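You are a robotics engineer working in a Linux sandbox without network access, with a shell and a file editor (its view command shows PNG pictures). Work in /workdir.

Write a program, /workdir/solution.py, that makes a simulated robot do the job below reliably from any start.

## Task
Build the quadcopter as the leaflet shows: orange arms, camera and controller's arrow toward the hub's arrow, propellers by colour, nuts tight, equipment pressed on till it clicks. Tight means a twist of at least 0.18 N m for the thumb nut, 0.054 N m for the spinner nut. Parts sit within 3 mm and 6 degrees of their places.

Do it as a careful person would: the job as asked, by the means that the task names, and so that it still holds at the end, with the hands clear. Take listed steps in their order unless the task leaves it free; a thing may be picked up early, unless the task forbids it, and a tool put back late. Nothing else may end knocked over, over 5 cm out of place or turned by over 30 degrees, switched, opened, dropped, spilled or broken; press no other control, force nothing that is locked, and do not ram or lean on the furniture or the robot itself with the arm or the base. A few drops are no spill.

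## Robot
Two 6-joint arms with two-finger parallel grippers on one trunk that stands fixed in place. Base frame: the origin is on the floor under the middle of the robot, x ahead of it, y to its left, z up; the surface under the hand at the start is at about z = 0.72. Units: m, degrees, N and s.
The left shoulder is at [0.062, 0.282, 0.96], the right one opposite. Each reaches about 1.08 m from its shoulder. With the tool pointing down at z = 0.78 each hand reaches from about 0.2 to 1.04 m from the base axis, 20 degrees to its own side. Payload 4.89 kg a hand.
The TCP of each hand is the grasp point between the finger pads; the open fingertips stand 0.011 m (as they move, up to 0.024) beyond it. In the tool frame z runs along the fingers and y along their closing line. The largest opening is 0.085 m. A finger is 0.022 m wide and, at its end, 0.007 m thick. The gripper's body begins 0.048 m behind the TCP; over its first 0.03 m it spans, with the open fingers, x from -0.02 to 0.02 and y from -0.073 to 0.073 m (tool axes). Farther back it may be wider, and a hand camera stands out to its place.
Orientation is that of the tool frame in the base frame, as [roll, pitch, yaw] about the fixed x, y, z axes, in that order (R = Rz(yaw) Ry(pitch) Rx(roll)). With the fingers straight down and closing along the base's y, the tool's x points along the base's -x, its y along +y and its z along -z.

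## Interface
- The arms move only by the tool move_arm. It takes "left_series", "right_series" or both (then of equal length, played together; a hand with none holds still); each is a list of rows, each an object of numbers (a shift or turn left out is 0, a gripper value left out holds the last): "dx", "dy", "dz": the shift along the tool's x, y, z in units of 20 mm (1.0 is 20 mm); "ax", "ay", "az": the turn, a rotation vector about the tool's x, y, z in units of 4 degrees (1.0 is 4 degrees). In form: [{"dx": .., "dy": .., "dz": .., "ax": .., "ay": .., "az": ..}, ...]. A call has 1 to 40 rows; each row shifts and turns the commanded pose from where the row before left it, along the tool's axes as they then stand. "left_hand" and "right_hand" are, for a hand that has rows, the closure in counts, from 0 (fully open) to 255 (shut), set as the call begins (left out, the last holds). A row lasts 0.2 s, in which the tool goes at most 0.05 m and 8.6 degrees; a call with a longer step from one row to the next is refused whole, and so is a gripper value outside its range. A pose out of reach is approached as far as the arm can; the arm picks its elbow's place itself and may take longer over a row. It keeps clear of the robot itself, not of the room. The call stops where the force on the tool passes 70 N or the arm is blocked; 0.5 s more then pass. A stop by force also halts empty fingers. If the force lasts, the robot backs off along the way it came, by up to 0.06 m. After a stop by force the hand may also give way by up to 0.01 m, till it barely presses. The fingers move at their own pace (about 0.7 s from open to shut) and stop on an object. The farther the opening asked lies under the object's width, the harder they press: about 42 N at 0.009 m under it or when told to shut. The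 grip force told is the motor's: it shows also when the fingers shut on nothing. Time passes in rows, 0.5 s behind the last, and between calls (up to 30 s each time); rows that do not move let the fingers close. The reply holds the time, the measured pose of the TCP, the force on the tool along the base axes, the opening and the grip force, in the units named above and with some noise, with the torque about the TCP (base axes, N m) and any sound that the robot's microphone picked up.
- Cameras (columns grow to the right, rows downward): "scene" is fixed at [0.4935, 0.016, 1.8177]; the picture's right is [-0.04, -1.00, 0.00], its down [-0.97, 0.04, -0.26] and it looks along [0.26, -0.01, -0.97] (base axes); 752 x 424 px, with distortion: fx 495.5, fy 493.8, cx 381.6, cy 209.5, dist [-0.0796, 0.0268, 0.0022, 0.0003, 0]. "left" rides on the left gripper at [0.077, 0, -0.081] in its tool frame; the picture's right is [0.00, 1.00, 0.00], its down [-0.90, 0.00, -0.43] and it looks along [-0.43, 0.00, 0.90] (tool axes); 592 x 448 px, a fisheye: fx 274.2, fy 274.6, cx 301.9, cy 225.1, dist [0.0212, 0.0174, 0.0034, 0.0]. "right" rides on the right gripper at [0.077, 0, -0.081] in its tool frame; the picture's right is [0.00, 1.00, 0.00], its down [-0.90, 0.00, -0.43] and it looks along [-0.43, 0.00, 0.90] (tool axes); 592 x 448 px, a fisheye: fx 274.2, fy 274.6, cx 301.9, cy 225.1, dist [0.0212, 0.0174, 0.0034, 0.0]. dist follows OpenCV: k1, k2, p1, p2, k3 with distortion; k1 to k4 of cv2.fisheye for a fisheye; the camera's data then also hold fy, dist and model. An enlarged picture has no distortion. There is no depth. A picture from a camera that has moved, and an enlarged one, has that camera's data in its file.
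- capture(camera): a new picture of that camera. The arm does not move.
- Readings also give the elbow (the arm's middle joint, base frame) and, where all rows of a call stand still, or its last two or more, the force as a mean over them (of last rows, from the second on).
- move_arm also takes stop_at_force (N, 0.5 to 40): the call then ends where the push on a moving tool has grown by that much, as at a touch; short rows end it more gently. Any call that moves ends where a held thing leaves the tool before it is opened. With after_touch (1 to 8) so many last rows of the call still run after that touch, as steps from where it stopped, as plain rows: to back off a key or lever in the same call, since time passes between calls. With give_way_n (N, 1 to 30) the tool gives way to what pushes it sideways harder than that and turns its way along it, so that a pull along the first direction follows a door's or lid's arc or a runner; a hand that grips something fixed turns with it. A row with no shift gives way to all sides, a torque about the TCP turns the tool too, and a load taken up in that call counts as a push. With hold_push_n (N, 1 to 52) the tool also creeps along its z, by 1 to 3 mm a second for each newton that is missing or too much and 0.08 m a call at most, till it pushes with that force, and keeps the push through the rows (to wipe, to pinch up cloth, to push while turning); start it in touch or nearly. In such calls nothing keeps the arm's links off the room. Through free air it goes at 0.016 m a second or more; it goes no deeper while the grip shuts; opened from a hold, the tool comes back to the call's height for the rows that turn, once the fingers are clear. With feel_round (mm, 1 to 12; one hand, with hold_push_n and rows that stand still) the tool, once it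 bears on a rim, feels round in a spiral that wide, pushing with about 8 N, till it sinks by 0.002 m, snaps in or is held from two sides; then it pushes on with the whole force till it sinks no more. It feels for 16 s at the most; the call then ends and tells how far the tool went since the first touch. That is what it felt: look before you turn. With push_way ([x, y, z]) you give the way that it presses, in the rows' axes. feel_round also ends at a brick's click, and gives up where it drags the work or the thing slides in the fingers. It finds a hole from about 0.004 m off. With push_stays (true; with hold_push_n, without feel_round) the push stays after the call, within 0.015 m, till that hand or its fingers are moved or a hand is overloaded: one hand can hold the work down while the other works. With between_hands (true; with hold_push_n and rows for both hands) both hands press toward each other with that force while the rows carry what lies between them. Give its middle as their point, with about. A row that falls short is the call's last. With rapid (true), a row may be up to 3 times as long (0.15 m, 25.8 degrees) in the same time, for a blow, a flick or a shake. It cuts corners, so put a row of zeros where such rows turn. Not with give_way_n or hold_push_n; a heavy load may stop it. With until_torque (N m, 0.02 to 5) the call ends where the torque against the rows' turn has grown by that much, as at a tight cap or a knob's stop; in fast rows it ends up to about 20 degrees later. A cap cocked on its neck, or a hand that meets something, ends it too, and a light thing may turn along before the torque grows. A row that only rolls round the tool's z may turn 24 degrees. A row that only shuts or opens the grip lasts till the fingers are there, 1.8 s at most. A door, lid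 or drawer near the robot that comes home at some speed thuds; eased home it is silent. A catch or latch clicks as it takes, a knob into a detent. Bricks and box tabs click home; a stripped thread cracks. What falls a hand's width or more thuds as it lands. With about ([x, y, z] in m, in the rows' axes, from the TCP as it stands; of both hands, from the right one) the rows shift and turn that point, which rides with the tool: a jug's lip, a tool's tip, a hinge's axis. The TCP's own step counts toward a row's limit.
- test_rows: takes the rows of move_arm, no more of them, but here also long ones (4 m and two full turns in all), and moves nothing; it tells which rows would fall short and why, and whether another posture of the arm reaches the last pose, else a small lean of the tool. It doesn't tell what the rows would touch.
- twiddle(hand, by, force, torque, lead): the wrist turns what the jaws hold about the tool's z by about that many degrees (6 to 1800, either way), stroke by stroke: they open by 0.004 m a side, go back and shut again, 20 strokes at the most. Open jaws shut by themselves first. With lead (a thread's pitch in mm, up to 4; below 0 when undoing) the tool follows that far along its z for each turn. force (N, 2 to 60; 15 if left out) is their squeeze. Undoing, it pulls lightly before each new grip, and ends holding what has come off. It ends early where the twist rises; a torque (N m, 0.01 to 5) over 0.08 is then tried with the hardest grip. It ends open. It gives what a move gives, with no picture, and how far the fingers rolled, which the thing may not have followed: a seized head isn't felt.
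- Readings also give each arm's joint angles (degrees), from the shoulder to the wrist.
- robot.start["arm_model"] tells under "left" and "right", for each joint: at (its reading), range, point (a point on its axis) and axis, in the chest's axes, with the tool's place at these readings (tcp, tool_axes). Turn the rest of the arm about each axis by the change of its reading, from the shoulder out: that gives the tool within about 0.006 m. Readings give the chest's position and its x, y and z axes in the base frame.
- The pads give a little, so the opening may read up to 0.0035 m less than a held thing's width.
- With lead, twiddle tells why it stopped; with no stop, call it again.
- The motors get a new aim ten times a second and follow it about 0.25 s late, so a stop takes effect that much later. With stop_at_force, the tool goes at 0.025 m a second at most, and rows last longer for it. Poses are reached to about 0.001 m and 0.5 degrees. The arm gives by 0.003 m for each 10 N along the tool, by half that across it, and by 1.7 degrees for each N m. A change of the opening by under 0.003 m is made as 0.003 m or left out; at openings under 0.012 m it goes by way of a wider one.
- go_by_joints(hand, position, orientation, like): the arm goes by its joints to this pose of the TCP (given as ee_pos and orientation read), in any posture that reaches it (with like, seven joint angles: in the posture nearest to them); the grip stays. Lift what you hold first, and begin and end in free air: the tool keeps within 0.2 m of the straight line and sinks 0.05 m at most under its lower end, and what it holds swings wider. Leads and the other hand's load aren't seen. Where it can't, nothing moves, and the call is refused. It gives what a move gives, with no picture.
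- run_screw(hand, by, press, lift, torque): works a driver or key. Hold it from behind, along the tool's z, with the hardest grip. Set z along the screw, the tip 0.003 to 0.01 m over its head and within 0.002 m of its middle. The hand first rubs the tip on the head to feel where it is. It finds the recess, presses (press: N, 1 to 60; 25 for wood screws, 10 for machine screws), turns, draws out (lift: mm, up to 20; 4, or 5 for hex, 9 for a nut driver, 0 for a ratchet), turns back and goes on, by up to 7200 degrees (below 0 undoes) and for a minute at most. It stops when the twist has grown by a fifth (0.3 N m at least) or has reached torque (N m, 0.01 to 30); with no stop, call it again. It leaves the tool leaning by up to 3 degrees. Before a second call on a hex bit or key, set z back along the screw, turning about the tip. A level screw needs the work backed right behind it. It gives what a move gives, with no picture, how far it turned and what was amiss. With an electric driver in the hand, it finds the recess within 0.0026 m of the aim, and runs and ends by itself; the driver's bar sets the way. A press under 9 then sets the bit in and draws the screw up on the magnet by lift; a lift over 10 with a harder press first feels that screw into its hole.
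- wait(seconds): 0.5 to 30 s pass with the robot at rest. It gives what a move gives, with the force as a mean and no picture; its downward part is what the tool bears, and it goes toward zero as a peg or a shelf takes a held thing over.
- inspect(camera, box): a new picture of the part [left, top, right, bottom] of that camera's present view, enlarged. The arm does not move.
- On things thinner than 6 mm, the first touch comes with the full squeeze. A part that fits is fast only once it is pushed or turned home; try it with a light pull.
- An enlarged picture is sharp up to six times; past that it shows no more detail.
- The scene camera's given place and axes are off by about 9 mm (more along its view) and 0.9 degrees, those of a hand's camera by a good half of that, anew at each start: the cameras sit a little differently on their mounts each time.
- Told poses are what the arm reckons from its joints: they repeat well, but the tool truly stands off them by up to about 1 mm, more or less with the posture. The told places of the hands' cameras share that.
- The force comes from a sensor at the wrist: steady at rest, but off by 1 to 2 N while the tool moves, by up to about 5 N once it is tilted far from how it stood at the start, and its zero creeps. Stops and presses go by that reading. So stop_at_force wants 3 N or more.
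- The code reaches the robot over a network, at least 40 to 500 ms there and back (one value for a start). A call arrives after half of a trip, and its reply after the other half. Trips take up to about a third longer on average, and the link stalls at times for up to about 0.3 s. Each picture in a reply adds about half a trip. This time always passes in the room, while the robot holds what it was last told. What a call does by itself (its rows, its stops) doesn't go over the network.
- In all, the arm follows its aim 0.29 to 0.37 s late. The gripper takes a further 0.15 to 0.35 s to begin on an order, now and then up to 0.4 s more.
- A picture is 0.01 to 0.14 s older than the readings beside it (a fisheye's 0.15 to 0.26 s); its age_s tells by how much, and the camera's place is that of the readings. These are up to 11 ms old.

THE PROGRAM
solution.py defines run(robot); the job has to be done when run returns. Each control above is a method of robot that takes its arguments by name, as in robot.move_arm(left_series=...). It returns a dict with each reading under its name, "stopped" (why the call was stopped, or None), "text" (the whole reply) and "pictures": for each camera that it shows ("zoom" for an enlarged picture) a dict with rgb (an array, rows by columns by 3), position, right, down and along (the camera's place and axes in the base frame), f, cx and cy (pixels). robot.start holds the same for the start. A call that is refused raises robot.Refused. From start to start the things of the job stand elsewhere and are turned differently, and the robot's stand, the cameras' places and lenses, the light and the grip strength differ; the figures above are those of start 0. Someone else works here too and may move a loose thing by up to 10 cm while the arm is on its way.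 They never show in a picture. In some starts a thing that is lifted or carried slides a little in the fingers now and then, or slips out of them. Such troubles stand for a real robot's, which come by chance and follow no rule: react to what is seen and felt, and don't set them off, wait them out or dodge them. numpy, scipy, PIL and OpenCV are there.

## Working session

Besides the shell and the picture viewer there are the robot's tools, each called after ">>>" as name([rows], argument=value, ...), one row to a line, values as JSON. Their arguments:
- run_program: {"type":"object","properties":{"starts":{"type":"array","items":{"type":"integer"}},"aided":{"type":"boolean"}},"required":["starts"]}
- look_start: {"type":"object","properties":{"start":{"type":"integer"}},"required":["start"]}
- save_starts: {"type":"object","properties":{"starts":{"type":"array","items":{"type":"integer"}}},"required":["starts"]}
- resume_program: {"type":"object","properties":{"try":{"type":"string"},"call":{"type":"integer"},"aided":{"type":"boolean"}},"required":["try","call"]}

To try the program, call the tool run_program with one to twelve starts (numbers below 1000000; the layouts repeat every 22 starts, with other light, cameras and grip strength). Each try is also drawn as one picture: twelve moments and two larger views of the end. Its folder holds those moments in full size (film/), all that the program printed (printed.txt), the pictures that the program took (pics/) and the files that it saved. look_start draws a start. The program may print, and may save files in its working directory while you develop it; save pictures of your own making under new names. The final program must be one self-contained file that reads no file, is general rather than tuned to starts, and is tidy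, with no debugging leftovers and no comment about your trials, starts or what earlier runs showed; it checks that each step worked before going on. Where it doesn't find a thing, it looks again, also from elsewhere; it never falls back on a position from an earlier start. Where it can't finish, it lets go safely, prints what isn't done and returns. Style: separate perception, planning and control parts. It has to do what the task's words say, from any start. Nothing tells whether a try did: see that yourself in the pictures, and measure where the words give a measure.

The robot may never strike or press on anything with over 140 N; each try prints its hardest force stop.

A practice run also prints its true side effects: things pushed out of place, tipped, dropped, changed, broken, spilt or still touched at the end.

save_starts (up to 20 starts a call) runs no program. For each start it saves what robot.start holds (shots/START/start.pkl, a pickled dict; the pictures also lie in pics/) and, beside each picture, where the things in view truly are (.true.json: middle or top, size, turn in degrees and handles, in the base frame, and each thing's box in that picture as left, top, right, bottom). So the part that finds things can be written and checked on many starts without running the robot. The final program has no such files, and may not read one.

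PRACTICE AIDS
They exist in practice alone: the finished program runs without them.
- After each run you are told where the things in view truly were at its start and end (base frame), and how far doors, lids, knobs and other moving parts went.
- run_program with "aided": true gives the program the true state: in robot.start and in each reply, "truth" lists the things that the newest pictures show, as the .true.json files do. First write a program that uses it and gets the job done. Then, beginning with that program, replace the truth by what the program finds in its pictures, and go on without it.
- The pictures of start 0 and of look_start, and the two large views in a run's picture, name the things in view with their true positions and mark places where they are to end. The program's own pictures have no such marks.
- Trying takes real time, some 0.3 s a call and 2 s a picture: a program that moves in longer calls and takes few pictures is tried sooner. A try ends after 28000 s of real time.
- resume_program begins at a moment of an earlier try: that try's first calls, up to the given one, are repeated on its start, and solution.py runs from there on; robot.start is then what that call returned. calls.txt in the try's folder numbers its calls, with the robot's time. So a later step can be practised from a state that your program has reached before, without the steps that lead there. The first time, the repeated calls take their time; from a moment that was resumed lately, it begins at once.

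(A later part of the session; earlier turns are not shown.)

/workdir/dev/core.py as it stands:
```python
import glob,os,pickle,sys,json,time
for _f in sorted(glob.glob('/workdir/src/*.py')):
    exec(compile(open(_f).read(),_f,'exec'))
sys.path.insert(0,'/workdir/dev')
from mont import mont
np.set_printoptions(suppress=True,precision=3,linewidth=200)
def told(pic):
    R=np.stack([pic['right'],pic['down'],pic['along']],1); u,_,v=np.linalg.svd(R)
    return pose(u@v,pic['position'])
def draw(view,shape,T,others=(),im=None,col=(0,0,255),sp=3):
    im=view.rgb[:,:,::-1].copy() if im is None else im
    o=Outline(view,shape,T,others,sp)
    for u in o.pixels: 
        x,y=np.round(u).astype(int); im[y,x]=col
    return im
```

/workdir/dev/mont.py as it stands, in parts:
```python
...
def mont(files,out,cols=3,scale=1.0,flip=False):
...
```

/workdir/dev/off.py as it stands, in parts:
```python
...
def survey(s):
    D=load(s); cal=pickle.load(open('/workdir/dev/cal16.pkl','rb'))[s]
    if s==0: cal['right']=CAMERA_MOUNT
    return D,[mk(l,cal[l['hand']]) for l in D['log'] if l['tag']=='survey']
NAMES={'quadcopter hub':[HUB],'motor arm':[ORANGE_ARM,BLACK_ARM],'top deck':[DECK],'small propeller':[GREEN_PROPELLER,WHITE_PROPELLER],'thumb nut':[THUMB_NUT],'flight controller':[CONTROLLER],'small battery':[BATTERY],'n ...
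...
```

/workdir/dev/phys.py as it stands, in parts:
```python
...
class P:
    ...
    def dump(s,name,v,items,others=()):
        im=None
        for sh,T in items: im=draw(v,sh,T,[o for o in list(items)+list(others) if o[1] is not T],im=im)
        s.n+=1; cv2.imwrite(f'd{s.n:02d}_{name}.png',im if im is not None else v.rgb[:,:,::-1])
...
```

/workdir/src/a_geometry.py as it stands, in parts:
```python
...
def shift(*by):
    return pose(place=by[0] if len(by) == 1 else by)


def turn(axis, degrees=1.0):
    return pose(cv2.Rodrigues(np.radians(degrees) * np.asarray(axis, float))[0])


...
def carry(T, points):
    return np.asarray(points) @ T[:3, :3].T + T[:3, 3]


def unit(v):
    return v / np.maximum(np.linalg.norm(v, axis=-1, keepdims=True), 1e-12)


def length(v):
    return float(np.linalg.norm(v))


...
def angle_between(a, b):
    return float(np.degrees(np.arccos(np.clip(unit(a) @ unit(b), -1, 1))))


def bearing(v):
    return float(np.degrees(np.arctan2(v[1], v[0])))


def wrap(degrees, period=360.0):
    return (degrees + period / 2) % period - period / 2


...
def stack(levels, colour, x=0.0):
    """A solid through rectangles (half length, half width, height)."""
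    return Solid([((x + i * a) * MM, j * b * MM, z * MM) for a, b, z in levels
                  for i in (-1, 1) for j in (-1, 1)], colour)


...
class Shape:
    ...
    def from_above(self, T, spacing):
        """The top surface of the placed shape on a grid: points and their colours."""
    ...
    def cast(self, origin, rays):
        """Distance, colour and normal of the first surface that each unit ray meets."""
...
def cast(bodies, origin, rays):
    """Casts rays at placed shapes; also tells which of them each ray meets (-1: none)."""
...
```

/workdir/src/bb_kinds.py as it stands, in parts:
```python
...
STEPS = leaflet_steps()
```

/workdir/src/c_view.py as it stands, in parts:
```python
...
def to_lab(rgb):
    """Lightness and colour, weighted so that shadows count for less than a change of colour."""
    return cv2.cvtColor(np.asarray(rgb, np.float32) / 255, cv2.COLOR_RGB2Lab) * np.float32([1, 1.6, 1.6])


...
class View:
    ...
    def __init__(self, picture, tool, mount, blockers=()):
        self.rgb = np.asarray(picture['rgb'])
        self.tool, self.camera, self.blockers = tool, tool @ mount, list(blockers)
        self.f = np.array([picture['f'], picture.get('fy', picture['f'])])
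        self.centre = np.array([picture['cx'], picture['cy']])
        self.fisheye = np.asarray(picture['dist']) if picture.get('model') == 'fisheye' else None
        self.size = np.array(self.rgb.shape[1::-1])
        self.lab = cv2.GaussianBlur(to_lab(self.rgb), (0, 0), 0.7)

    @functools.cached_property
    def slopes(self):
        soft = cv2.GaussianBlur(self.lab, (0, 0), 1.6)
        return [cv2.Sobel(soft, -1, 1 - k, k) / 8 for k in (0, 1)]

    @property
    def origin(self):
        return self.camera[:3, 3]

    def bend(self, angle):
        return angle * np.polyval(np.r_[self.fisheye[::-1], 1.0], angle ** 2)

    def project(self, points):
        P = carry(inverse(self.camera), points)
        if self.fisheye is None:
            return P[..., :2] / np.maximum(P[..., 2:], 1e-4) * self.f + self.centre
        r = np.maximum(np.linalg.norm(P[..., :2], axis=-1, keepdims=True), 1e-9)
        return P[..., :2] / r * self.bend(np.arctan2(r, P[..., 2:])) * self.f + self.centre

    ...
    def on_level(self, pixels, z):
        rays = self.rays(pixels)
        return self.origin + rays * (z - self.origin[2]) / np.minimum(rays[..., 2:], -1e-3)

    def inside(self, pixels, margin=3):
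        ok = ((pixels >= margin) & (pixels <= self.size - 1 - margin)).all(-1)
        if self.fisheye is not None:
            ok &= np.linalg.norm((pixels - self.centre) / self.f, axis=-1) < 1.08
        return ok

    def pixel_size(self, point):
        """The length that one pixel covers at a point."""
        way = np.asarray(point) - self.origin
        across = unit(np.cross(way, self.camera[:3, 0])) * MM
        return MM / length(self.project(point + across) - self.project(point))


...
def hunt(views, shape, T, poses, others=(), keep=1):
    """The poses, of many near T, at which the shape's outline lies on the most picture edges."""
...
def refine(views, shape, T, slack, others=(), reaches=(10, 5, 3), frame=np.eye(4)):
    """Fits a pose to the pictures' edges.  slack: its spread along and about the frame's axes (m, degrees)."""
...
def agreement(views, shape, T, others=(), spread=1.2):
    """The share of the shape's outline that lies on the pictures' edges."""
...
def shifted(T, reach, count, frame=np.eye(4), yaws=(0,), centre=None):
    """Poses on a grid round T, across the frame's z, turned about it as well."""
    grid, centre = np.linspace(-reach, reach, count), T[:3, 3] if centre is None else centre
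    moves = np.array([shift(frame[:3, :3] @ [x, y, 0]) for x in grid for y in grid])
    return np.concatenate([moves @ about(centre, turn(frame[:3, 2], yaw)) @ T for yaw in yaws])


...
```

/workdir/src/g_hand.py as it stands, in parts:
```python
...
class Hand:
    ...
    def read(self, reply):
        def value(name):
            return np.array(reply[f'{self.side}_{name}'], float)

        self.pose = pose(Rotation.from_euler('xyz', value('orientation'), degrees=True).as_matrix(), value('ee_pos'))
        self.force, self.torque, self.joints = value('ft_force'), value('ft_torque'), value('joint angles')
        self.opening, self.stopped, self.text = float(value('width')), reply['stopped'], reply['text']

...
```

```bash
cd /workdir; cat > src/d_find.py <<'E'


# ======================================================================================
# Perception: a map of the table and the things on it
# ======================================================================================

CELL = 2 * MM
CORNER, CELLS = np.array([0.2, -0.8]), (550, 800)
LEVELS = np.array([0, 6, 12, 20, 28, 46]) * MM
TINTS = dict(table=('table',), dark=('dark', 'black'), pale=('white', 'grey'), steel=('steel',),
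             orange=('orange', 'wood'), yellow=('yellow', 'brass'), red=('red',), blue=('blue',),
             purple=('purple',), green=('green',))
TINT = {name: i for i, name in enumerate(TINTS)}
TINT_OF = np.array([next(i for i, names in enumerate(TINTS.values()) if colour in names) for colour in COLOURS])
MISTAKEN_FOR = (('steel', 'pale', 1.0), ('steel', 'dark', 0.7), ('pale', 'steel', 1.0), ('orange', 'yellow', 0.7),
                ('yellow', 'orange', 0.3), ('red', 'orange', 0.3))


def cell_of(points):
    index = np.rint((np.asarray(points)[..., :2] - CORNER) / CELL).astype(int)
    return np.clip(index[..., 0], 0, CELLS[0] - 1), np.clip(index[..., 1], 0, CELLS[1] - 1)


def cell_points(mask, z=0.0):
    flat = np.argwhere(mask) * CELL + CORNER
    return np.c_[flat, np.full(len(flat), z)]


def disc(radius):
    cells = int(round(radius / CELL))
    return np.uint8(np.hypot(*np.mgrid[-cells:cells + 1, -cells:cells + 1]) <= cells + 0.3)


def distance_to(mask):
    return cv2.distanceTransform(np.uint8(~mask), cv2.DIST_L2, cv2.DIST_MASK_PRECISE) * CELL


def grown(mask, radius):
    return distance_to(mask) <= radius + 0.3 * CELL


def opened(mask, radius):
    """What is left of a mask without its parts that are narrower than a disc."""
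    return grown(~grown(~mask, radius), radius)


def largest_patch(mask):
    labels, count = ndimage.label(mask)
    return labels == 1 + np.argmax(np.bincount(labels.ravel())[1:]) if count else mask


def footprint(shape, T):
    covered = np.zeros(CELLS, bool)
    covered[cell_of(shape.from_above(T, CELL)[0])] = True
    return covered


@functools.cache
def tint_table():
    """For each colour of a 64-step cube, how well it suits each tint (0 to 255): lit or shaded, sharp or blurred."""
    weights = np.float32([0.6, 1, 1])
    cube = to_lab(np.mgrid[:64, :64, :64].reshape(3, 1, -1).T * 4 + 2)[:, 0] * weights
    gaps = np.full((len(cube), len(TINTS)), np.inf, np.float32)
    for (name, rgb), tint in zip(COLOURS.items(), TINT_OF):
        looks = [np.multiply(rgb, light) for light in np.arange(0.5, 1.26, 0.08)] if name == 'table' else [
            light * (share * np.add(rgb, sheen * np.subtract(255, rgb)) + np.multiply(1 - share, COLOURS['table']))
            for light in (0.8, 0.9, 1.0, 1.15) for share in (0.6, 0.8, 1.0) for sheen in (0.0, 0.2)]
        looks = to_lab([np.minimum(looks, 255)])[0] * weights
        gaps[:, tint] = np.minimum(gaps[:, tint], ((looks ** 2).sum(1) - 2 * cube @ looks.T).min(1))
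    likely, mix = np.exp(-(gaps - gaps.min(1, keepdims=True)) / 30), np.eye(len(TINTS), dtype=np.float32)
    for tint, other, share in MISTAKEN_FOR:
        mix[TINT[other], TINT[tint]] = share
    return np.uint8(254 * likely / likely.sum(1, keepdims=True) @ mix).reshape(64, 64, 64, -1)


def tints_of(view):
    """Each pixel's tints, after setting the white balance by the table's colour."""
    rgb = np.float32(view.rgb)
    hue, saturation, value = cv2.split(cv2.cvtColor(rgb / 255, cv2.COLOR_RGB2HSV))
    table = (abs(hue - 182) < 28) & (abs(saturation - 0.28) < 0.16) & (value > 0.35)
    if table.sum() > 500:
        rgb = rgb * np.float32(COLOURS['table']) / np.median(rgb[table], axis=0)
    index = np.uint8(np.minimum(rgb, 255)) // 4
    return tint_table()[index[..., 0], index[..., 1], index[..., 2]]


def blot(mask, view, bodies, margin):
    """Clears the pixels of a mask that show the bodies, with a margin."""
    for shape, T in bodies:
        for solid in shape.solids:
            ends = carry(T, solid.points)[solid.ends]
            pixels = view.project(np.linspace(ends[:, 0], ends[:, 1], 6).reshape(-1, 3))
            outline = cv2.convexHull(np.int32(np.clip(np.rint(pixels), -2000, 2000)))
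            cv2.fillConvexPoly(mask, outline, 0)
            cv2.polylines(mask, [outline], True, 0, 2 * margin)


class Chart:
    """The pictures' tints, thrown on level planes over the table and averaged, near views counting most.

    bare marks where any picture shows the table itself.  Bodies that are found are covered: their
    pixels count no more, so that what is left in the end is what nothing explains.
    """

    def __init__(self, views):
        self.views, self.covered = views, []
        self.tints = [tints_of(view) for view in views]
        self.masks = [view.inside(view.grid).astype(np.uint8, order='C') for view in views]
        for view, mask in zip(views, self.masks):
            blot(mask, view, view.blockers, 7)
        self.layers, self.bare = np.zeros((len(LEVELS), len(TINTS)) + CELLS, np.uint8), np.zeros(CELLS, bool)
        self.paint((0, 0), CELLS, levels=[0])
        top = largest_patch(opened(self.layers[0, TINT['table']] > 150, 8 * MM))
        corners = cv2.boxPoints(cv2.minAreaRect(np.float32(np.argwhere(top)[:, ::-1])))
        self.table = ~grown(cv2.fillConvexPoly(np.zeros(CELLS, np.uint8), np.int32(np.rint(corners)), 1) == 0, 4 * MM)
        self.open = self.table.copy()
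        for view, tints in zip(views, self.tints):
            tints[~self.table[cell_of(view.on_level(view.grid, TABLE))], TINT['dark']:TINT['steel'] + 1] //= 4
        self.paint(corners.min(0)[::-1] - 20, corners.max(0)[::-1] + 20)

    def paint(self, low, high, levels=range(len(LEVELS))):
        low, high = (np.clip(np.int32(corner) // 5 * 5, 0, CELLS) for corner in (low, high))
        window, size = np.s_[low[0]:high[0], low[1]:high[1]], tuple(map(int, high - low))[::-1]
        coarse = np.moveaxis(np.mgrid[low[0] + 2:high[0]:5, low[1] + 2:high[1]:5], 0, -1) * CELL + CORNER
        for k in levels:
            points = np.dstack([coarse, np.full(coarse.shape[:2], TABLE + LEVELS[k])])
            total, weights = np.zeros(size[::-1] + (len(TINTS),), np.float32), np.full(size[::-1], 1e-3, np.float32)
            total[..., TINT['table']] = 180 * weights
            for view, tints, mask in zip(self.views, self.tints, self.masks):
                near = np.float32((0.3 / np.linalg.norm(points - view.origin, axis=2)) ** 8)
                pixels = cv2.resize(np.float32(view.project(points)), size)
                weight = cv2.resize(near, size) * cv2.remap(mask, pixels, None, cv2.INTER_NEAREST)
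                thrown = cv2.remap(tints, pixels, None, cv2.INTER_LINEAR)
                total += thrown * weight[..., None]
                weights += weight
                if k == 0:
                    self.bare[window] |= (weight > 1e-3) & (thrown[..., TINT['table']] > 230)
            self.layers[(k, slice(None)) + window] = np.moveaxis(total / weights[..., None], -1, 0)

    def cover(self, shape, T):
        for view, mask in zip(self.views, self.masks):
            blot(mask, view, [(shape, T)], 2)
        middle, reach = (carry(T, shape.middle)[:2] - CORNER) / CELL, (shape.radius + 0.07) / CELL
        self.paint(middle - reach, middle + reach)
        self.open &= ~grown(footprint(shape, T), 4 * MM)
        self.covered.append((shape, T))

    def leftovers(self):
        """The height of what stands on the table uncovered: wooden rests, and anything unknown."""
        tints = self.layers[2]
        wood = opened((tints[TINT['orange']] > 120) & self.table, 2 * MM)
        other = opened((tints[TINT['table']] < 70) & ~grown(wood, 8 * MM) & ~grown(~self.table, 20 * MM), 6 * MM)
        broad = grown(opened(wood, 13 * MM), 40 * MM)
        return np.maximum(wood * np.where(broad, 19 * MM, 12 * MM), other * 30 * MM)


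def mean_under(layers, layer, points, middles, yaws):
    """The mean of some layers under a pattern of points, for each middle (rows) and yaw (columns)."""
    rows, columns = cell_of(middles)
    means = []
    for yaw in yaws:
        steps = np.rint(points @ turn(Z, yaw)[:2, :2].T / CELL).astype(int)
        offsets = (layer * CELLS[0] + steps[:, 0]) * CELLS[1] + steps[:, 1]
        means.append(layers.take((rows * CELLS[1] + columns)[:, None] + offsets, mode='clip').mean(1))
    return np.stack(means, 1)


def find_leaflet(chart):
    """The pose of the middle of the leaflet's front foot line, x pointing to its back; None if there is none."""
    foot = cell_points(largest_patch(opened(chart.table & ~chart.bare, 60 * MM)))
    if not len(foot):
        return None
    half = LEAFLET.points[:, 1].max()
    front, side = np.linspace(-half, half, 40), np.linspace(0.01, 0.1, 8)

    def border(out):
        return np.r_[[(-out, y) for y in front], [(x, s * (half + out)) for x in side for s in (-1, 1)]]

    middles = np.mgrid[-0.03:0.1:CELL, -0.06:0.06:CELL, :1].reshape(3, -1).T + [foot[:, 0].min(), foot[:, 1].mean(), TABLE]
    yaws, bare = np.arange(-25, 25.5, 1.0), cv2.GaussianBlur(np.float32(chart.bare), (0, 0), 2)
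    scores = mean_under(bare, 0, border(4 * MM), middles, yaws) - mean_under(bare, 0, border(-4 * MM), middles, yaws)
    i, j = np.unravel_index(scores.argmax(), scores.shape)
    return shift(middles[i]) @ turn(Z, yaws[j])


class Stencil:
    """How a shape that rests in a certain way looks from above: patches of one tint, and a rim of table."""

    def __init__(self, shape, rest):
        points, colours = shape.from_above(rest, 1.2 * MM)
        tree, tints, draw = cKDTree(points[:, :2]), TINT_OF[colours], np.random.default_rng(0).choice
        self.rest, self.main, self.radius = rest, np.bincount(tints).argmax(), np.linalg.norm(points[:, :2], axis=1).max()
        pure = (tints[tree.query(points[:, :2], 13)[1]] == tints[:, None]).mean(1) > 0.75
        layer = abs(points[:, 2:] - LEVELS).argmin(1) * len(TINTS)
        patches = [np.nonzero(pure & (tints == tint))[0] for tint in np.unique(tints)]
        patches = [(len(patch) ** 0.5, draw(patch, min(len(patch) // 3, 90))) for patch in patches if len(patch) > 40]
        self.patches = [(weight / sum(w for w, _ in patches), layer[some] + tints[some], points[some, :2])
                        for weight, some in patches]
        grid = np.mgrid[-40:41, -40:41].reshape(2, -1).T * (self.radius + 12 * MM) / 40
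        self.rim = draw(grid[abs(tree.query(grid)[0] - 7 * MM) < 2 * MM], 50)
        self.rim_layer = np.sort(layer)[len(layer) // 4] + TINT['table']

    def match(self, layers, middles, yaws):
        score = 0.2 + mean_under(layers, self.rim_layer, self.rim, middles, yaws) / 320
        for weight, layer, points in self.patches:
            score *= (0.04 + mean_under(layers, layer, points, middles, yaws) / 265) ** weight
        return score


@functools.cache
def stencils(kind):
    return [Stencil(kind.shape, rest) for rest in (*kind.propped, *kind.rests)]


def tilt_of(T):
    return angle_between(T[:3, 2], Z)


def is_usual(kind, T):
    """Whether a part lies as it is likely to: upright, or, if it is round and tall, on its side."""
    return tilt_of(T) < 15 or (not kind.fold and np.ptp(kind.shape.points[:, 2]) > 15 * MM and tilt_of(T) < 120)


def slack_of(kind, across=3 * MM, yaw=4.0):
    """How far a fit may stray: parts that lean on a batten or holder are free in height and tilt as well."""
    return (across, across, 2 * MM, 2.5, 2.5, yaw) if kind.propped else (across, across, 0.4 * MM, 0.4, 0.4, yaw)


def yaws_for(kind, rest, step):
    """The turns about the vertical at which a resting part looks different."""
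    if 15 < tilt_of(rest) < 165:
        return np.arange(0, 360, step)
    return np.arange(0, 360 / kind.fold, step) if kind.fold else np.zeros(1)


def guesses(chart, kind):
    """Scored poses: for each way to rest the best, and the best that faces another way."""
    for stencil in stencils(kind):
        likely = grown(chart.layers[1:, stencil.main].max(0) > 90, 4 * MM) & chart.open
        stride = 1 if stencil.radius < 20 * MM else 2
        likely[np.arange(CELLS[0]) % stride > 0] = likely[:, np.arange(CELLS[1]) % stride > 0] = False
        middles = cell_points(likely, TABLE)
        yaws = yaws_for(kind, stencil.rest, min(np.degrees(2 * stride * CELL / stencil.radius), 15))
        if len(middles):
            scores = stencil.match(chart.layers, middles, yaws) * (1 if is_usual(kind, stencil.rest) else 0.75)
            for _ in yaws[:2]:
                i, j = np.unravel_index(scores.argmax(), scores.shape)
                yield scores[i, j], shift(middles[i]) @ turn(Z, yaws[j]) @ stencil.rest
                scores[:, abs(wrap(yaws - yaws[j])) < 30] = 0


def nearest_views(views, point, count=3):
    """The views that show a point largest."""
    def shows(view):
        way = unit(point - view.origin)[None]
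        return view.inside(view.project(point), 12) and cast(view.blockers, view.origin, way)[3][0] < 0

    return sorted(filter(shows, views), key=lambda view: view.pixel_size(point))[:count]


def find(chart, kind, least=0.25):
    """The pose of the best match for a kind that the chart still shows, or None."""
    ranked, fits = sorted(guesses(chart, kind), key=lambda guess: -guess[0]), []
    for score, T in ranked[:4]:
        if score > max(least, 0.8 * ranked[0][0]):
            views = nearest_views(chart.views, carry(T, kind.shape.middle))
            T = hunt(views, kind.shape, T, shifted(T, 8 * MM, 11), chart.covered)[0]
            T = refine(views, kind.shape, T, slack_of(kind, 2 * MM, 5.0), chart.covered, (4, 3, 2))
            fits.append((score * (0.2 + agreement(views, kind.shape, T, chart.covered)), score, T))
    chart.last = max(fits, key=lambda fit: fit[0])[:2] if fits else None
    return max(fits, key=lambda fit: fit[0])[2] if fits else None
E
python - <<'E'
p='/workdir/src/c_view.py'; s=open(p).read()
s=s.replace('''        self.lab = cv2.GaussianBlur(to_lab(self.rgb), (0, 0), 0.7)

''','''
    @functools.cached_property
    def lab(self):
        return cv2.GaussianBlur(to_lab(self.rgb), (0, 0), 0.7)

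''').replace('''    def bend(self''','''    @property
    def grid(self):
        return np.mgrid[:self.size[0], :self.size[1]].T

    def bend(self''')
open(p,'w').write(s)
E
cat > dev/t2.py <<'E'
from off import *
PAL=np.float32([(133,175,175),(0,0,0),(255,255,255),(0,0,0),(255,140,0),(100,160,0),(255,0,0),(0,0,255),(160,0,255),(0,200,0)])
def pic(c,k): return np.uint8(np.clip(np.moveaxis(c.layers[k],0,-1)/255@PAL,0,255))[:,:,::-1].copy()
ORDER=sorted([s.kind for s in STEPS],key=lambda k:-len(k.shape.from_above(np.eye(4),CELL)[0]))
ims=[]; out={}
for s in map(int,sys.argv[1:]):
    D,vs=survey(s); t0=time.time(); c=Chart(vs); im=pic(c,1); L=find_leaflet(c); c.cover(LEAFLET,L); line=[]; th=[]
    for k in ORDER:
        T=find(c,k)
        if T is None: line.append(f'MISSING {k.name}'); continue
        th.append((k.name,T)); c.cover(k.shape,T)
        m=carry(T,k.shape.middle); tr=[t for t in D['truth'] if k in NAMES[t['name']]]
        tilt=angle_between(T[:3,2],Z)
        if tr:
            t=min(tr,key=lambda t:length(m-t['centre'])); e=length(m-t['centre'])*1000
            dy=wrap(bearing(T[:3,0])-t['yaw']+(0 if 'arm' in t['name'] or 'prop' in t['name'] else 90),360/k.fold) if k.fold else 0
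            if e>4 or abs(dy)>5 or abs(tilt-t['tilt'])>3 or c.last[1]<0.4: line.append('%s e%.1f y%.0f t%.0f/%d s%.2f'%(k.name,e,dy,tilt,t['tilt'],c.last[1]))
        else: line.append('(%.2f,%.2f)s%.2f'%(m[0],m[1],c.last[1]))
    find(c,SPINNER); line.append('extra %s'%(c.last and round(c.last[1],2)))
    H=c.leftovers(); tab=c.table; out[s]=dict(things=th,table=tab,leaflet=L,left=H)
    print(s,'t%.0f'%(time.time()-t0),'; '.join(line))
    for sh,T in c.covered:
        f=footprint(sh,T); im[f&~ndimage.binary_erosion(f)]=(255,0,255)
    im[H>0.005]=(0,80,120); im[H>0.015]=(0,40,60); im[H>0.025]=(255,255,0); im[tab&~ndimage.binary_erosion(tab)]=(0,255,0)
    ims.append(im[::-1,::-1][40:440,80:740])
mont(ims[:6],'/workdir/v/m.png',3)
if len(out)>8: pickle.dump(out,open('found16.pkl','wb'))
E
cd dev; python t2.py 15 9 13 18 12 1 8 10 11 5 0
```

```text
15 t14 controller e4.4 y76 t0/0 s0.60; camera e1.2 y16 t0/0 s0.53; (0.88,-0.30)s0.82; (0.91,-0.58)s0.81; (1.02,-0.44)s0.79; (0.81,-0.31)s0.62; extra 0.49
9 t7 battery e1.4 y7 t0/0 s0.45; camera e7.6 y-150 t90/0 s0.52; (0.71,-0.46)s0.88; (0.83,-0.34)s0.85; (0.84,-0.12)s0.82; (0.95,-0.36)s0.84; extra 0.3
13 t8 canopy e9.2 y-1 t0/0 s0.61; battery e1.5 y-28 t0/0 s0.37; controller e0.5 y177 t0/0 s0.62; camera e1.5 y8 t0/0 s0.62; (0.98,-0.38)s0.86; (1.00,-0.31)s0.81; (0.93,-0.20)s0.75; (0.87,-0.46)s0.69; extra 0.33
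18 t10 top deck e4.6 y0 t5/5 s0.51; orange arm e77.7 y-76 t11/0 s0.48; controller e2.3 y-81 t0/0 s0.58; camera e6.0 y-17 t0/0 s0.63; (0.94,-0.29)s0.83; (0.91,-0.44)s0.82; (0.94,-0.59)s0.79; (0.93,-0.39)s0.71; extra 0.4
12 t13 black arm e5.9 y2 t1/11 s0.49; battery e0.3 y-7 t0/0 s0.57; camera e1.3 y-8 t0/0 s0.60; (0.92,-0.37)s0.87; (0.92,-0.45)s0.81; (0.96,-0.30)s0.76; (0.91,-0.22)s0.67; extra 0.49
1 t8 top deck e4.9 y-0 t6/9 s0.59; canopy e9.8 y1 t0/0 s0.64; controller e3.5 y-68 t0/0 s0.67; camera e2.1 y16 t0/0 s0.54; (1.00,-0.39)s0.86; (0.95,-0.45)s0.83; (0.90,-0.47)s0.83; (0.81,-0.28)s0.73; extra 0.34
8 t8 orange arm e5.6 y-2 t8/0 s0.62; camera e1.8 y16 t0/0 s0.55; (0.88,-0.38)s0.88; (0.95,-0.06)s0.77; (0.88,-0.16)s0.66; (0.80,-0.14)s0.67; extra 0.33
10 t8 controller e1.5 y-179 t0/0 s0.63; camera e1.9 y6 t0/0 s0.70; (0.79,-0.35)s0.85; (0.87,-0.45)s0.82; (0.87,-0.21)s0.83; (0.88,-0.16)s0.70; extra 0.38
11 t8 top deck e6.3 y-1 t5/4 s0.64; black arm e0.5 y-2 t1/0 s0.38; controller e1.7 y-9 t0/0 s0.72; camera e1.4 y5 t0/0 s0.78; (0.91,-0.41)s0.88; (0.85,-0.16)s0.84; (0.89,-0.10)s0.80; (0.86,-0.22)s0.68; extra 0.34
5 t9 camera e2.1 y6 t0/0 s0.56; (0.89,-0.34)s0.84; (0.92,-0.16)s0.84; (0.89,-0.08)s0.84; (0.96,-0.31)s0.72; extra 0.31
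0 t9 canopy e8.6 y-5 t0/0 s0.49; orange arm e6.8 y-1 t11/0 s0.68; green propeller e10.2 y-0 t0/0 s0.84; green propeller e10.6 y-0 t0/0 s0.84; white propeller e8.6 y2 t0/0 s0.79; white propeller e12.6 y-0 t0/0 s0.66; battery e11.0 y-2 t0/0 s0.61; controller e8.2 y-7 t0/0 s0.60; mast e7.2 y0 t83/83 s0.65; thumb nut e8.9 y0 t0/0 s0.50; camera e7.1 y13 t0/0 s0.50; (0.96,-0.33)s0.77; (1.06,-0.31)s0.67; (0.91,-0.32)s0.56; (0.94,-0.26)s0.52; extra 0.36
```

```bash
cd /workdir/dev; cat > t1.py <<'E'
from off import *
D,vs=survey(18); c=Chart(vs); L=find_leaflet(c); c.cover(LEAFLET,L)
T=find(c,ORANGE_ARM); c.cover(ORANGE_ARM.shape,T)
for sc,T in guesses(c,ORANGE_ARM): print(round(sc,2),carry(T,ORANGE_ARM.shape.middle),round(bearing(T[:3,0])),round(tilt_of(T)))
st=stencils(ORANGE_ARM)[0]
for t in D['truth']:
    if 'arm' in t['name']:
        print(t['centre'],t['yaw'],t['tilt'],[(round(w,2),l[0]%10,int(mean_under(c.layers,l,p,np.array([t['centre']]),[t['yaw']])[0,0])) for w,l,p in st.patches],mean_under(c.layers,st.rim_layer,st.rim,np.array([t['centre']]),[t['yaw']]))
ims=[]
for v in nearest_views(vs,np.array([0.82,0.33,0.74])):
    u=v.project(np.array([0.82,0.33,0.74])).astype(int); ims.append(cv2.resize(cv2.getRectSubPix(v.rgb,(200,160),(float(u[0]),float(u[1])))[:,:,::-1],None,fx=2.5,fy=2.5))
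mont(ims,'/workdir/v/m.png',3)
E
python t1.py
```

```text
0.37 [0.812 0.192 0.755] 174 0
0.36 [0.856 0.252 0.755] 99 0
0.48 [0.86  0.26  0.748] 110 11
0.41 [0.996 0.112 0.748] -169 11
0.3 [0.896 0.088 0.732] 121 90
0.29 [0.828 0.268 0.732] -79 90
0.29 [0.896 0.12  0.732] 148 90
0.29 [0.868 0.096 0.732] 97 90
[0.688, 0.057, 0.748] 66.0 11 [(0.14, np.int64(1), 9), (0.22, np.int64(3), 0), (0.64, np.int64(4), 0)] [[177.62]]
[0.816, 0.192, 0.755] -174.0 0 [(0.14, np.int64(1), 26), (0.22, np.int64(3), 246), (0.64, np.int64(4), 250)] [[91.92]]
[0.823, 0.133, 0.755] -174.0 0 [(0.14, np.int64(1), 123), (0.22, np.int64(3), 246), (0.64, np.int64(4), 20)] [[117.82]]
[0.596, 0.142, 0.748] -73.0 11 [(0.14, np.int64(1), 88), (0.22, np.int64(3), 240), (0.64, np.int64(4), 17)] [[128.8]]
```

View /workdir/v/m.png

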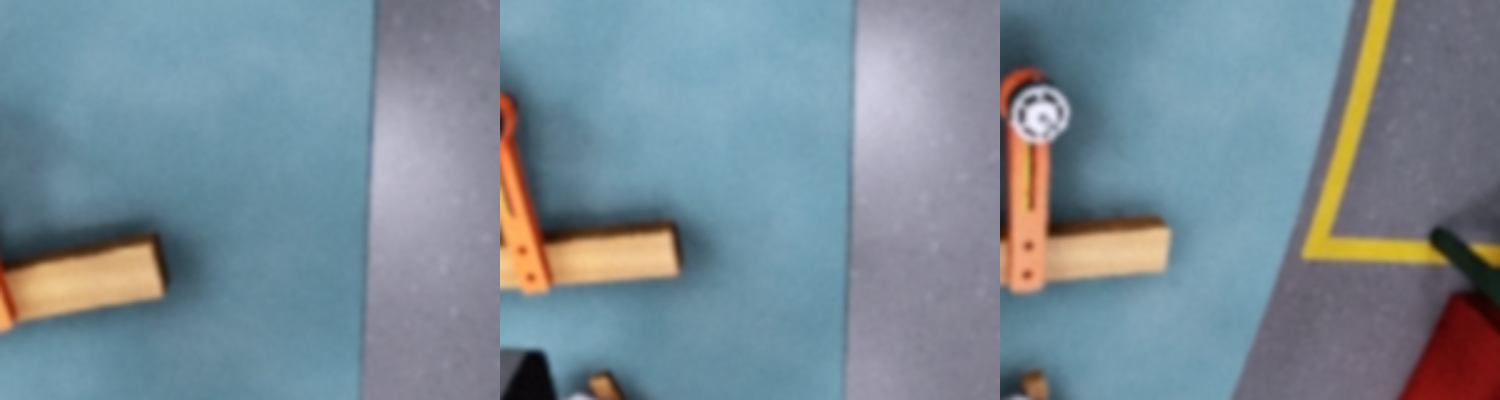

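```bash
cd /workdir; python - <<'E'
p='/workdir/src/d_find.py'; s=open(p).read()
s=s.replace('''        looks = [np.multiply(rgb, light) for light in np.arange(0.5, 1.26, 0.08)] if name == 'table' else [
            light * (share * np.add(rgb, sheen * np.subtract(255, rgb)) + np.multiply(1 - share, COLOURS['table']))
            for light in (0.8, 0.9, 1.0, 1.15) for share in (0.6, 0.8, 1.0) for sheen in (0.0, 0.2)]
''','''        if name == 'table':
            looks = [np.multiply(rgb, light) + fade * max(1 - light, 0) * X
                     for light in np.arange(0.46, 1.26, 0.07) for fade in (0, 18)]
        else:
            shares = (0.8, 1.0) if tint == TINT['dark'] else (0.6, 0.8, 1.0)
            looks = [light * (share * np.add(rgb, sheen * np.subtract(255, rgb)) + np.multiply(1 - share, COLOURS['table']))
                     for light in (0.8, 0.9, 1.0, 1.15) for share in shares for sheen in (0.0, 0.2)]
''').replace(".mean(1) > 0.75",".mean(1) > 0.9").replace("ranked[:4]","ranked[:5]").replace("0.8 * ranked","0.7 * ranked")
open(p,'w').write(s)
E
cd dev; python t2.py 15 9 13 18 12 1 8 10 11 5 0
```

```text
15 t13 controller e4.4 y76 t0/0 s0.66; camera e12.0 y-33 t90/0 s0.57; (0.91,-0.58)s0.87; (0.88,-0.30)s0.85; (1.02,-0.44)s0.81; (0.81,-0.31)s0.54; extra 0.49
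9 t8 battery e1.4 y7 t0/0 s0.45; controller e2.0 y159 t0/0 s0.45; camera e1.7 y8 t0/0 s0.58; (0.71,-0.45)s0.90; (0.83,-0.34)s0.89; (0.84,-0.12)s0.84; (0.95,-0.36)s0.81; extra 0.26
13 t9 battery e0.8 y13 t0/0 s0.33; controller e0.5 y-178 t179/0 s0.52; camera e1.5 y8 t0/0 s0.64; (0.98,-0.38)s0.91; (1.00,-0.31)s0.86; (0.93,-0.20)s0.77; (0.87,-0.46)s0.63; extra 0.64
18 t10 top deck e4.1 y0 t5/5 s0.63; orange arm e8.8 y-11 t1/0 s0.57; battery e2.5 y18 t0/0 s0.51; controller e2.3 y-81 t0/0 s0.60; camera e1.9 y7 t0/0 s0.65; (0.94,-0.29)s0.88; (0.91,-0.44)s0.86; (0.94,-0.59)s0.85; (0.93,-0.39)s0.71; extra 0.36
12 t15 camera e1.3 y-8 t0/0 s0.57; (0.92,-0.37)s0.90; (0.92,-0.45)s0.81; (0.96,-0.30)s0.79; (0.92,-0.22)s0.67; extra 0.59
1 t9 top deck e8.1 y-1 t5/9 s0.72; canopy e4.8 y0 t0/0 s0.68; controller e3.1 y-80 t0/0 s0.72; camera e12.7 y-3 t90/0 s0.54; (1.00,-0.39)s0.90; (0.95,-0.45)s0.84; (0.90,-0.47)s0.83; (0.81,-0.28)s0.69; extra 0.31
8 t8 (0.88,-0.38)s0.90; (0.95,-0.06)s0.82; (0.88,-0.16)s0.80; (0.80,-0.14)s0.66; extra 0.26
10 t11 camera e1.8 y6 t0/0 s0.71; (0.87,-0.21)s0.87; (0.78,-0.35)s0.85; (0.87,-0.46)s0.82; (0.88,-0.16)s0.70; extra 0.65
11 t9 top deck e6.2 y-0 t5/4 s0.74; black arm e0.5 y-2 t1/0 s0.39; battery e3.2 y-8 t0/0 s0.43; controller e1.7 y-9 t0/0 s0.76; camera e1.4 y5 t0/0 s0.82; (0.91,-0.42)s0.92; (0.85,-0.16)s0.84; (0.89,-0.10)s0.85; (0.86,-0.22)s0.65; extra 0.28
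5 t8 camera e2.1 y6 t0/0 s0.63; (0.89,-0.34)s0.90; (0.92,-0.16)s0.85; (0.89,-0.08)s0.88; (0.96,-0.31)s0.73; extra 0.3
0 t9 canopy e8.6 y-5 t0/0 s0.55; green propeller e10.2 y-0 t0/0 s0.89; green propeller e10.9 y-0 t0/0 s0.85; white propeller e8.6 y2 t0/0 s0.80; white propeller e12.6 y-0 t0/0 s0.67; battery e11.0 y-2 t0/0 s0.63; controller e8.2 y-7 t0/0 s0.64; mast e8.3 y0 t83/83 s0.61; thumb nut e8.9 y0 t0/0 s0.52; camera e6.9 y13 t0/0 s0.48; (0.96,-0.33)s0.83; (1.06,-0.31)s0.73; (0.95,-0.26)s0.58; (0.91,-0.32)s0.53; extra 0.38
```

```bash
cd /workdir
for r in 010 011 014 015; do echo == $r; grep -n -i "twiddle" runs/${r}_start6/solution.py | cut -c1-330; grep -i -E "twid|rolled|rose" runs/${r}_start6/printed.txt | cut -c1-420 | head -7; done
```

```text
== 010
18:        L.read(robot.twiddle(hand='left',by=720,force=15,torque=0.22,lead=1.0)); print(L.text[:900]); p.say(L,'tw',g)
== 011
18:        L.read(robot.twiddle(hand='left',by=720,force=15,torque=0.22,lead=1.0)); print(L.text[:900]); p.say(L,'tw',g)
== 014
16:        h.read(robot.twiddle(hand='right',by=720,force=15,torque=0.07,lead=1.0)); p.say(h,'tw',g)
   tw [ 0.215 -0.032  4.854] F [-0.2  0.1 -0.8] T [-0.02  0.    0.  ] w 0.0276  ['fingers rolled: 720.0', 'strokes: 6']
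   tw [-0.085 -0.032  4.354] F [ 0.4  0.  -0.2] T [0.   0.09 0.01] w 0.0267  ['fingers rolled: 720.0', 'strokes: 6']
   tw [0.415 0.068 3.654] F [-0.1  0.5 -0.3] T [-0.08  0.01  0.01] w 0.0261 the twist at the wrist rose to the torque asked for ['fingers rolled: 681.0', 'strokes: 7']
== 015
10:        h.read(robot.twiddle(hand='right',by=120,force=15,torque=tq,lead=0.8)); p.say(h,f'tw {tq}',g)
   tw 0.08 [ 0.  -0.1  0.1] F [ 0.2  0.2 -0.6] T [-0.03  0.05  0.01] w 0.0261 the twist at the wrist rose to the torque asked for ['fingers rolled: 1.0', 'strokes: 2']
   tw 0.1 [ 0.2 -0.4  0.2] F [0.4 0.2 0. ] T [-0.02  0.08  0.01] w 0.0261 the twist at the wrist rose to the torque asked for ['fingers rolled: 1.0', 'strokes: 2']
   tw 0.13 [ 0.2 -0.5  0.3] F [ 0.2 -0.2 -0.1] T [0.04 0.06 0.01] w 0.0261 the twist at the wrist rose to the torque asked for ['fingers rolled: 0.0', 'strokes: 2']
   tw 0.17 [ 0.2 -0.7  0.2] F [ 0.4 -0.1 -0.3] T [0.01 0.09 0.02] w 0.0264 the twist at the wrist rose to the torque asked for ['fingers rolled: 1.0', 'strokes: 2']
   tw 0.22 [ 0.2 -0.9  0.2] F [ 0.9  0.7 -0.2] T [-0.1   0.15  0.01] w 0.0264 the twist at the wrist rose to the torque asked for ['fingers rolled: 1.0', 'strokes: 2']
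   tw 0.3 [-2.  -2.   0.2] F [0.8 0.5 0. ] T [-0.06  0.15  0.01] w 0.0276  ['fingers rolled: 120.0', 'strokes: 2']
```

```bash
cd /workdir; grep -E " tw |rolled|strokes" runs/011_start6/printed.txt | cut -c1-260 | head -20; sed -n 8,30p runs/011_start6/solution.py | cut -c1-260; grep -n -B3 -A8 twiddle runs/014_start6/solution.py | cut -c1-260; grep -v "^ *tw" runs/014_start6/printed.txt | tail -12 | cut -c1-250
```

```text
        T=shift(*(np.array(c)-carry(T,SH[k].middle)[:2]),0)@T
        G=grip(62,14,b,18); slot=turn(Z,az)@shift(0.028,0,0)
        I=p.pick(L,k,T,G,18); I=p.align(L,k,I,slot,0.014,SH[k].points[SH[k].points[:,0]<0.06]); p.insert(L,k,I,slot,0.012,18)
    p.save('arms')
    T=shift(0.885,0.353,0.732)@turn(Z,-90)@shift(0.007,0,0); G=grip(-64,-1,0,48,tilt=0)
    I=p.pick(L,'deck',T,G,48); slot=shift(0,0,0.029); pts=np.array([[-.05,-.05,0],[.05,.05,0],[-.05,.05,0],[.05,-.05,0]])
    I=p.align(L,'deck',I,slot,0.024,pts); p.insert(L,'deck',I,slot,0.021,48); p.save('deck')
    T=shift(0.863,0.112,0.72); G=grip(0,5,180,26); slot=shift(0,0,0.033)
    I=p.pick(L,'thumb',T,G,26); I=p.align(L,'thumb',I,slot,0.018,pts); g=p.insert(L,'thumb',I,slot,0.016,26,release=False); p.save('thumbon')
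    for k in range(4):
        L.read(robot.twiddle(hand='left',by=720,force=15,torque=0.22,lead=1.0)); print(L.text[:900]); p.say(L,'tw',g)
        v=L.look_at(carry(p.st['H']@slot,pts*0.7)); p.dump('tw',v,p.bodies(p.st['H']))
13-    I=p.pick(h,'spinner',shift(0.82,-0.261,0.72),grip(0,2,180,18),18)
14-    I,slot=p.align2(h,'spinner',I,shift(0.097,0,0.061)@turn(Z,45),0.016,2,pts); g=p.insert(h,'spinner',I,slot,0.012,18,force=3,release=False); p.save('nuton')
15-    for k in range(5):
16:        h.read(robot.twiddle(hand='right',by=720,force=15,torque=0.07,lead=1.0)); p.say(h,'tw',g)
17-        v=h.look_at(carry(p.st['H']@slot,pts)); p.dump('tw',v,[])
18-        if h.stopped: break
 locate green [ 0.593 -0.423  0.72 ] -26.818787415426584 q 0.66
 grip green 0.0147 err [ 0.013 -0.871  0.359] [ 0.1 -0.3 -0.2]
 align green inhand [ 0.55  -0.647  0.088] [-0.613 -0.58  -0.219] q 0.43 arm [-0.379  0.553 -0.174] [ 0.013  0.005 -0.277] q 0.61
   hover [-0.572  0.457 23.135] F [0.5 0.1 0. ] T [-0.02  0.09  0.02] w 0.0147  []
   down [-0.172 -0.443  1.335] F [0.2 0.4 0.1] T [-0.05  0.05  0.02] w 0.0147 stopped in row 14 (right hand): the force on the tool changed by as mu []
SAVED props call 54
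 locate spinner [ 0.82  -0.261  0.72 ] -3.422209683207087 q 0.3
 grip spinner 0.0177 err [0.49  0.043 0.08 ] [0.3 0.5 0.1]
 align spinner inhand [ 0.197 -0.005  0.113] [-0.018 -0.333  0.   ] q 0.45 arm [-0.245  0.297  0.004] [ 0.022  0.015 -0.328] q 0.5
   hover [-0.085  0.368 11.954] F [0.8 0.2 0.1] T [-0.03  0.13  0.01] w 0.0177  []
   down [0.215 0.168 5.854] F [0.5 0.  0.4] T [-0.03  0.07  0.02] w 0.0177 stopped in row 5 (right hand): the force on the tool changed by as muc []
SAVED nuton call 64
```

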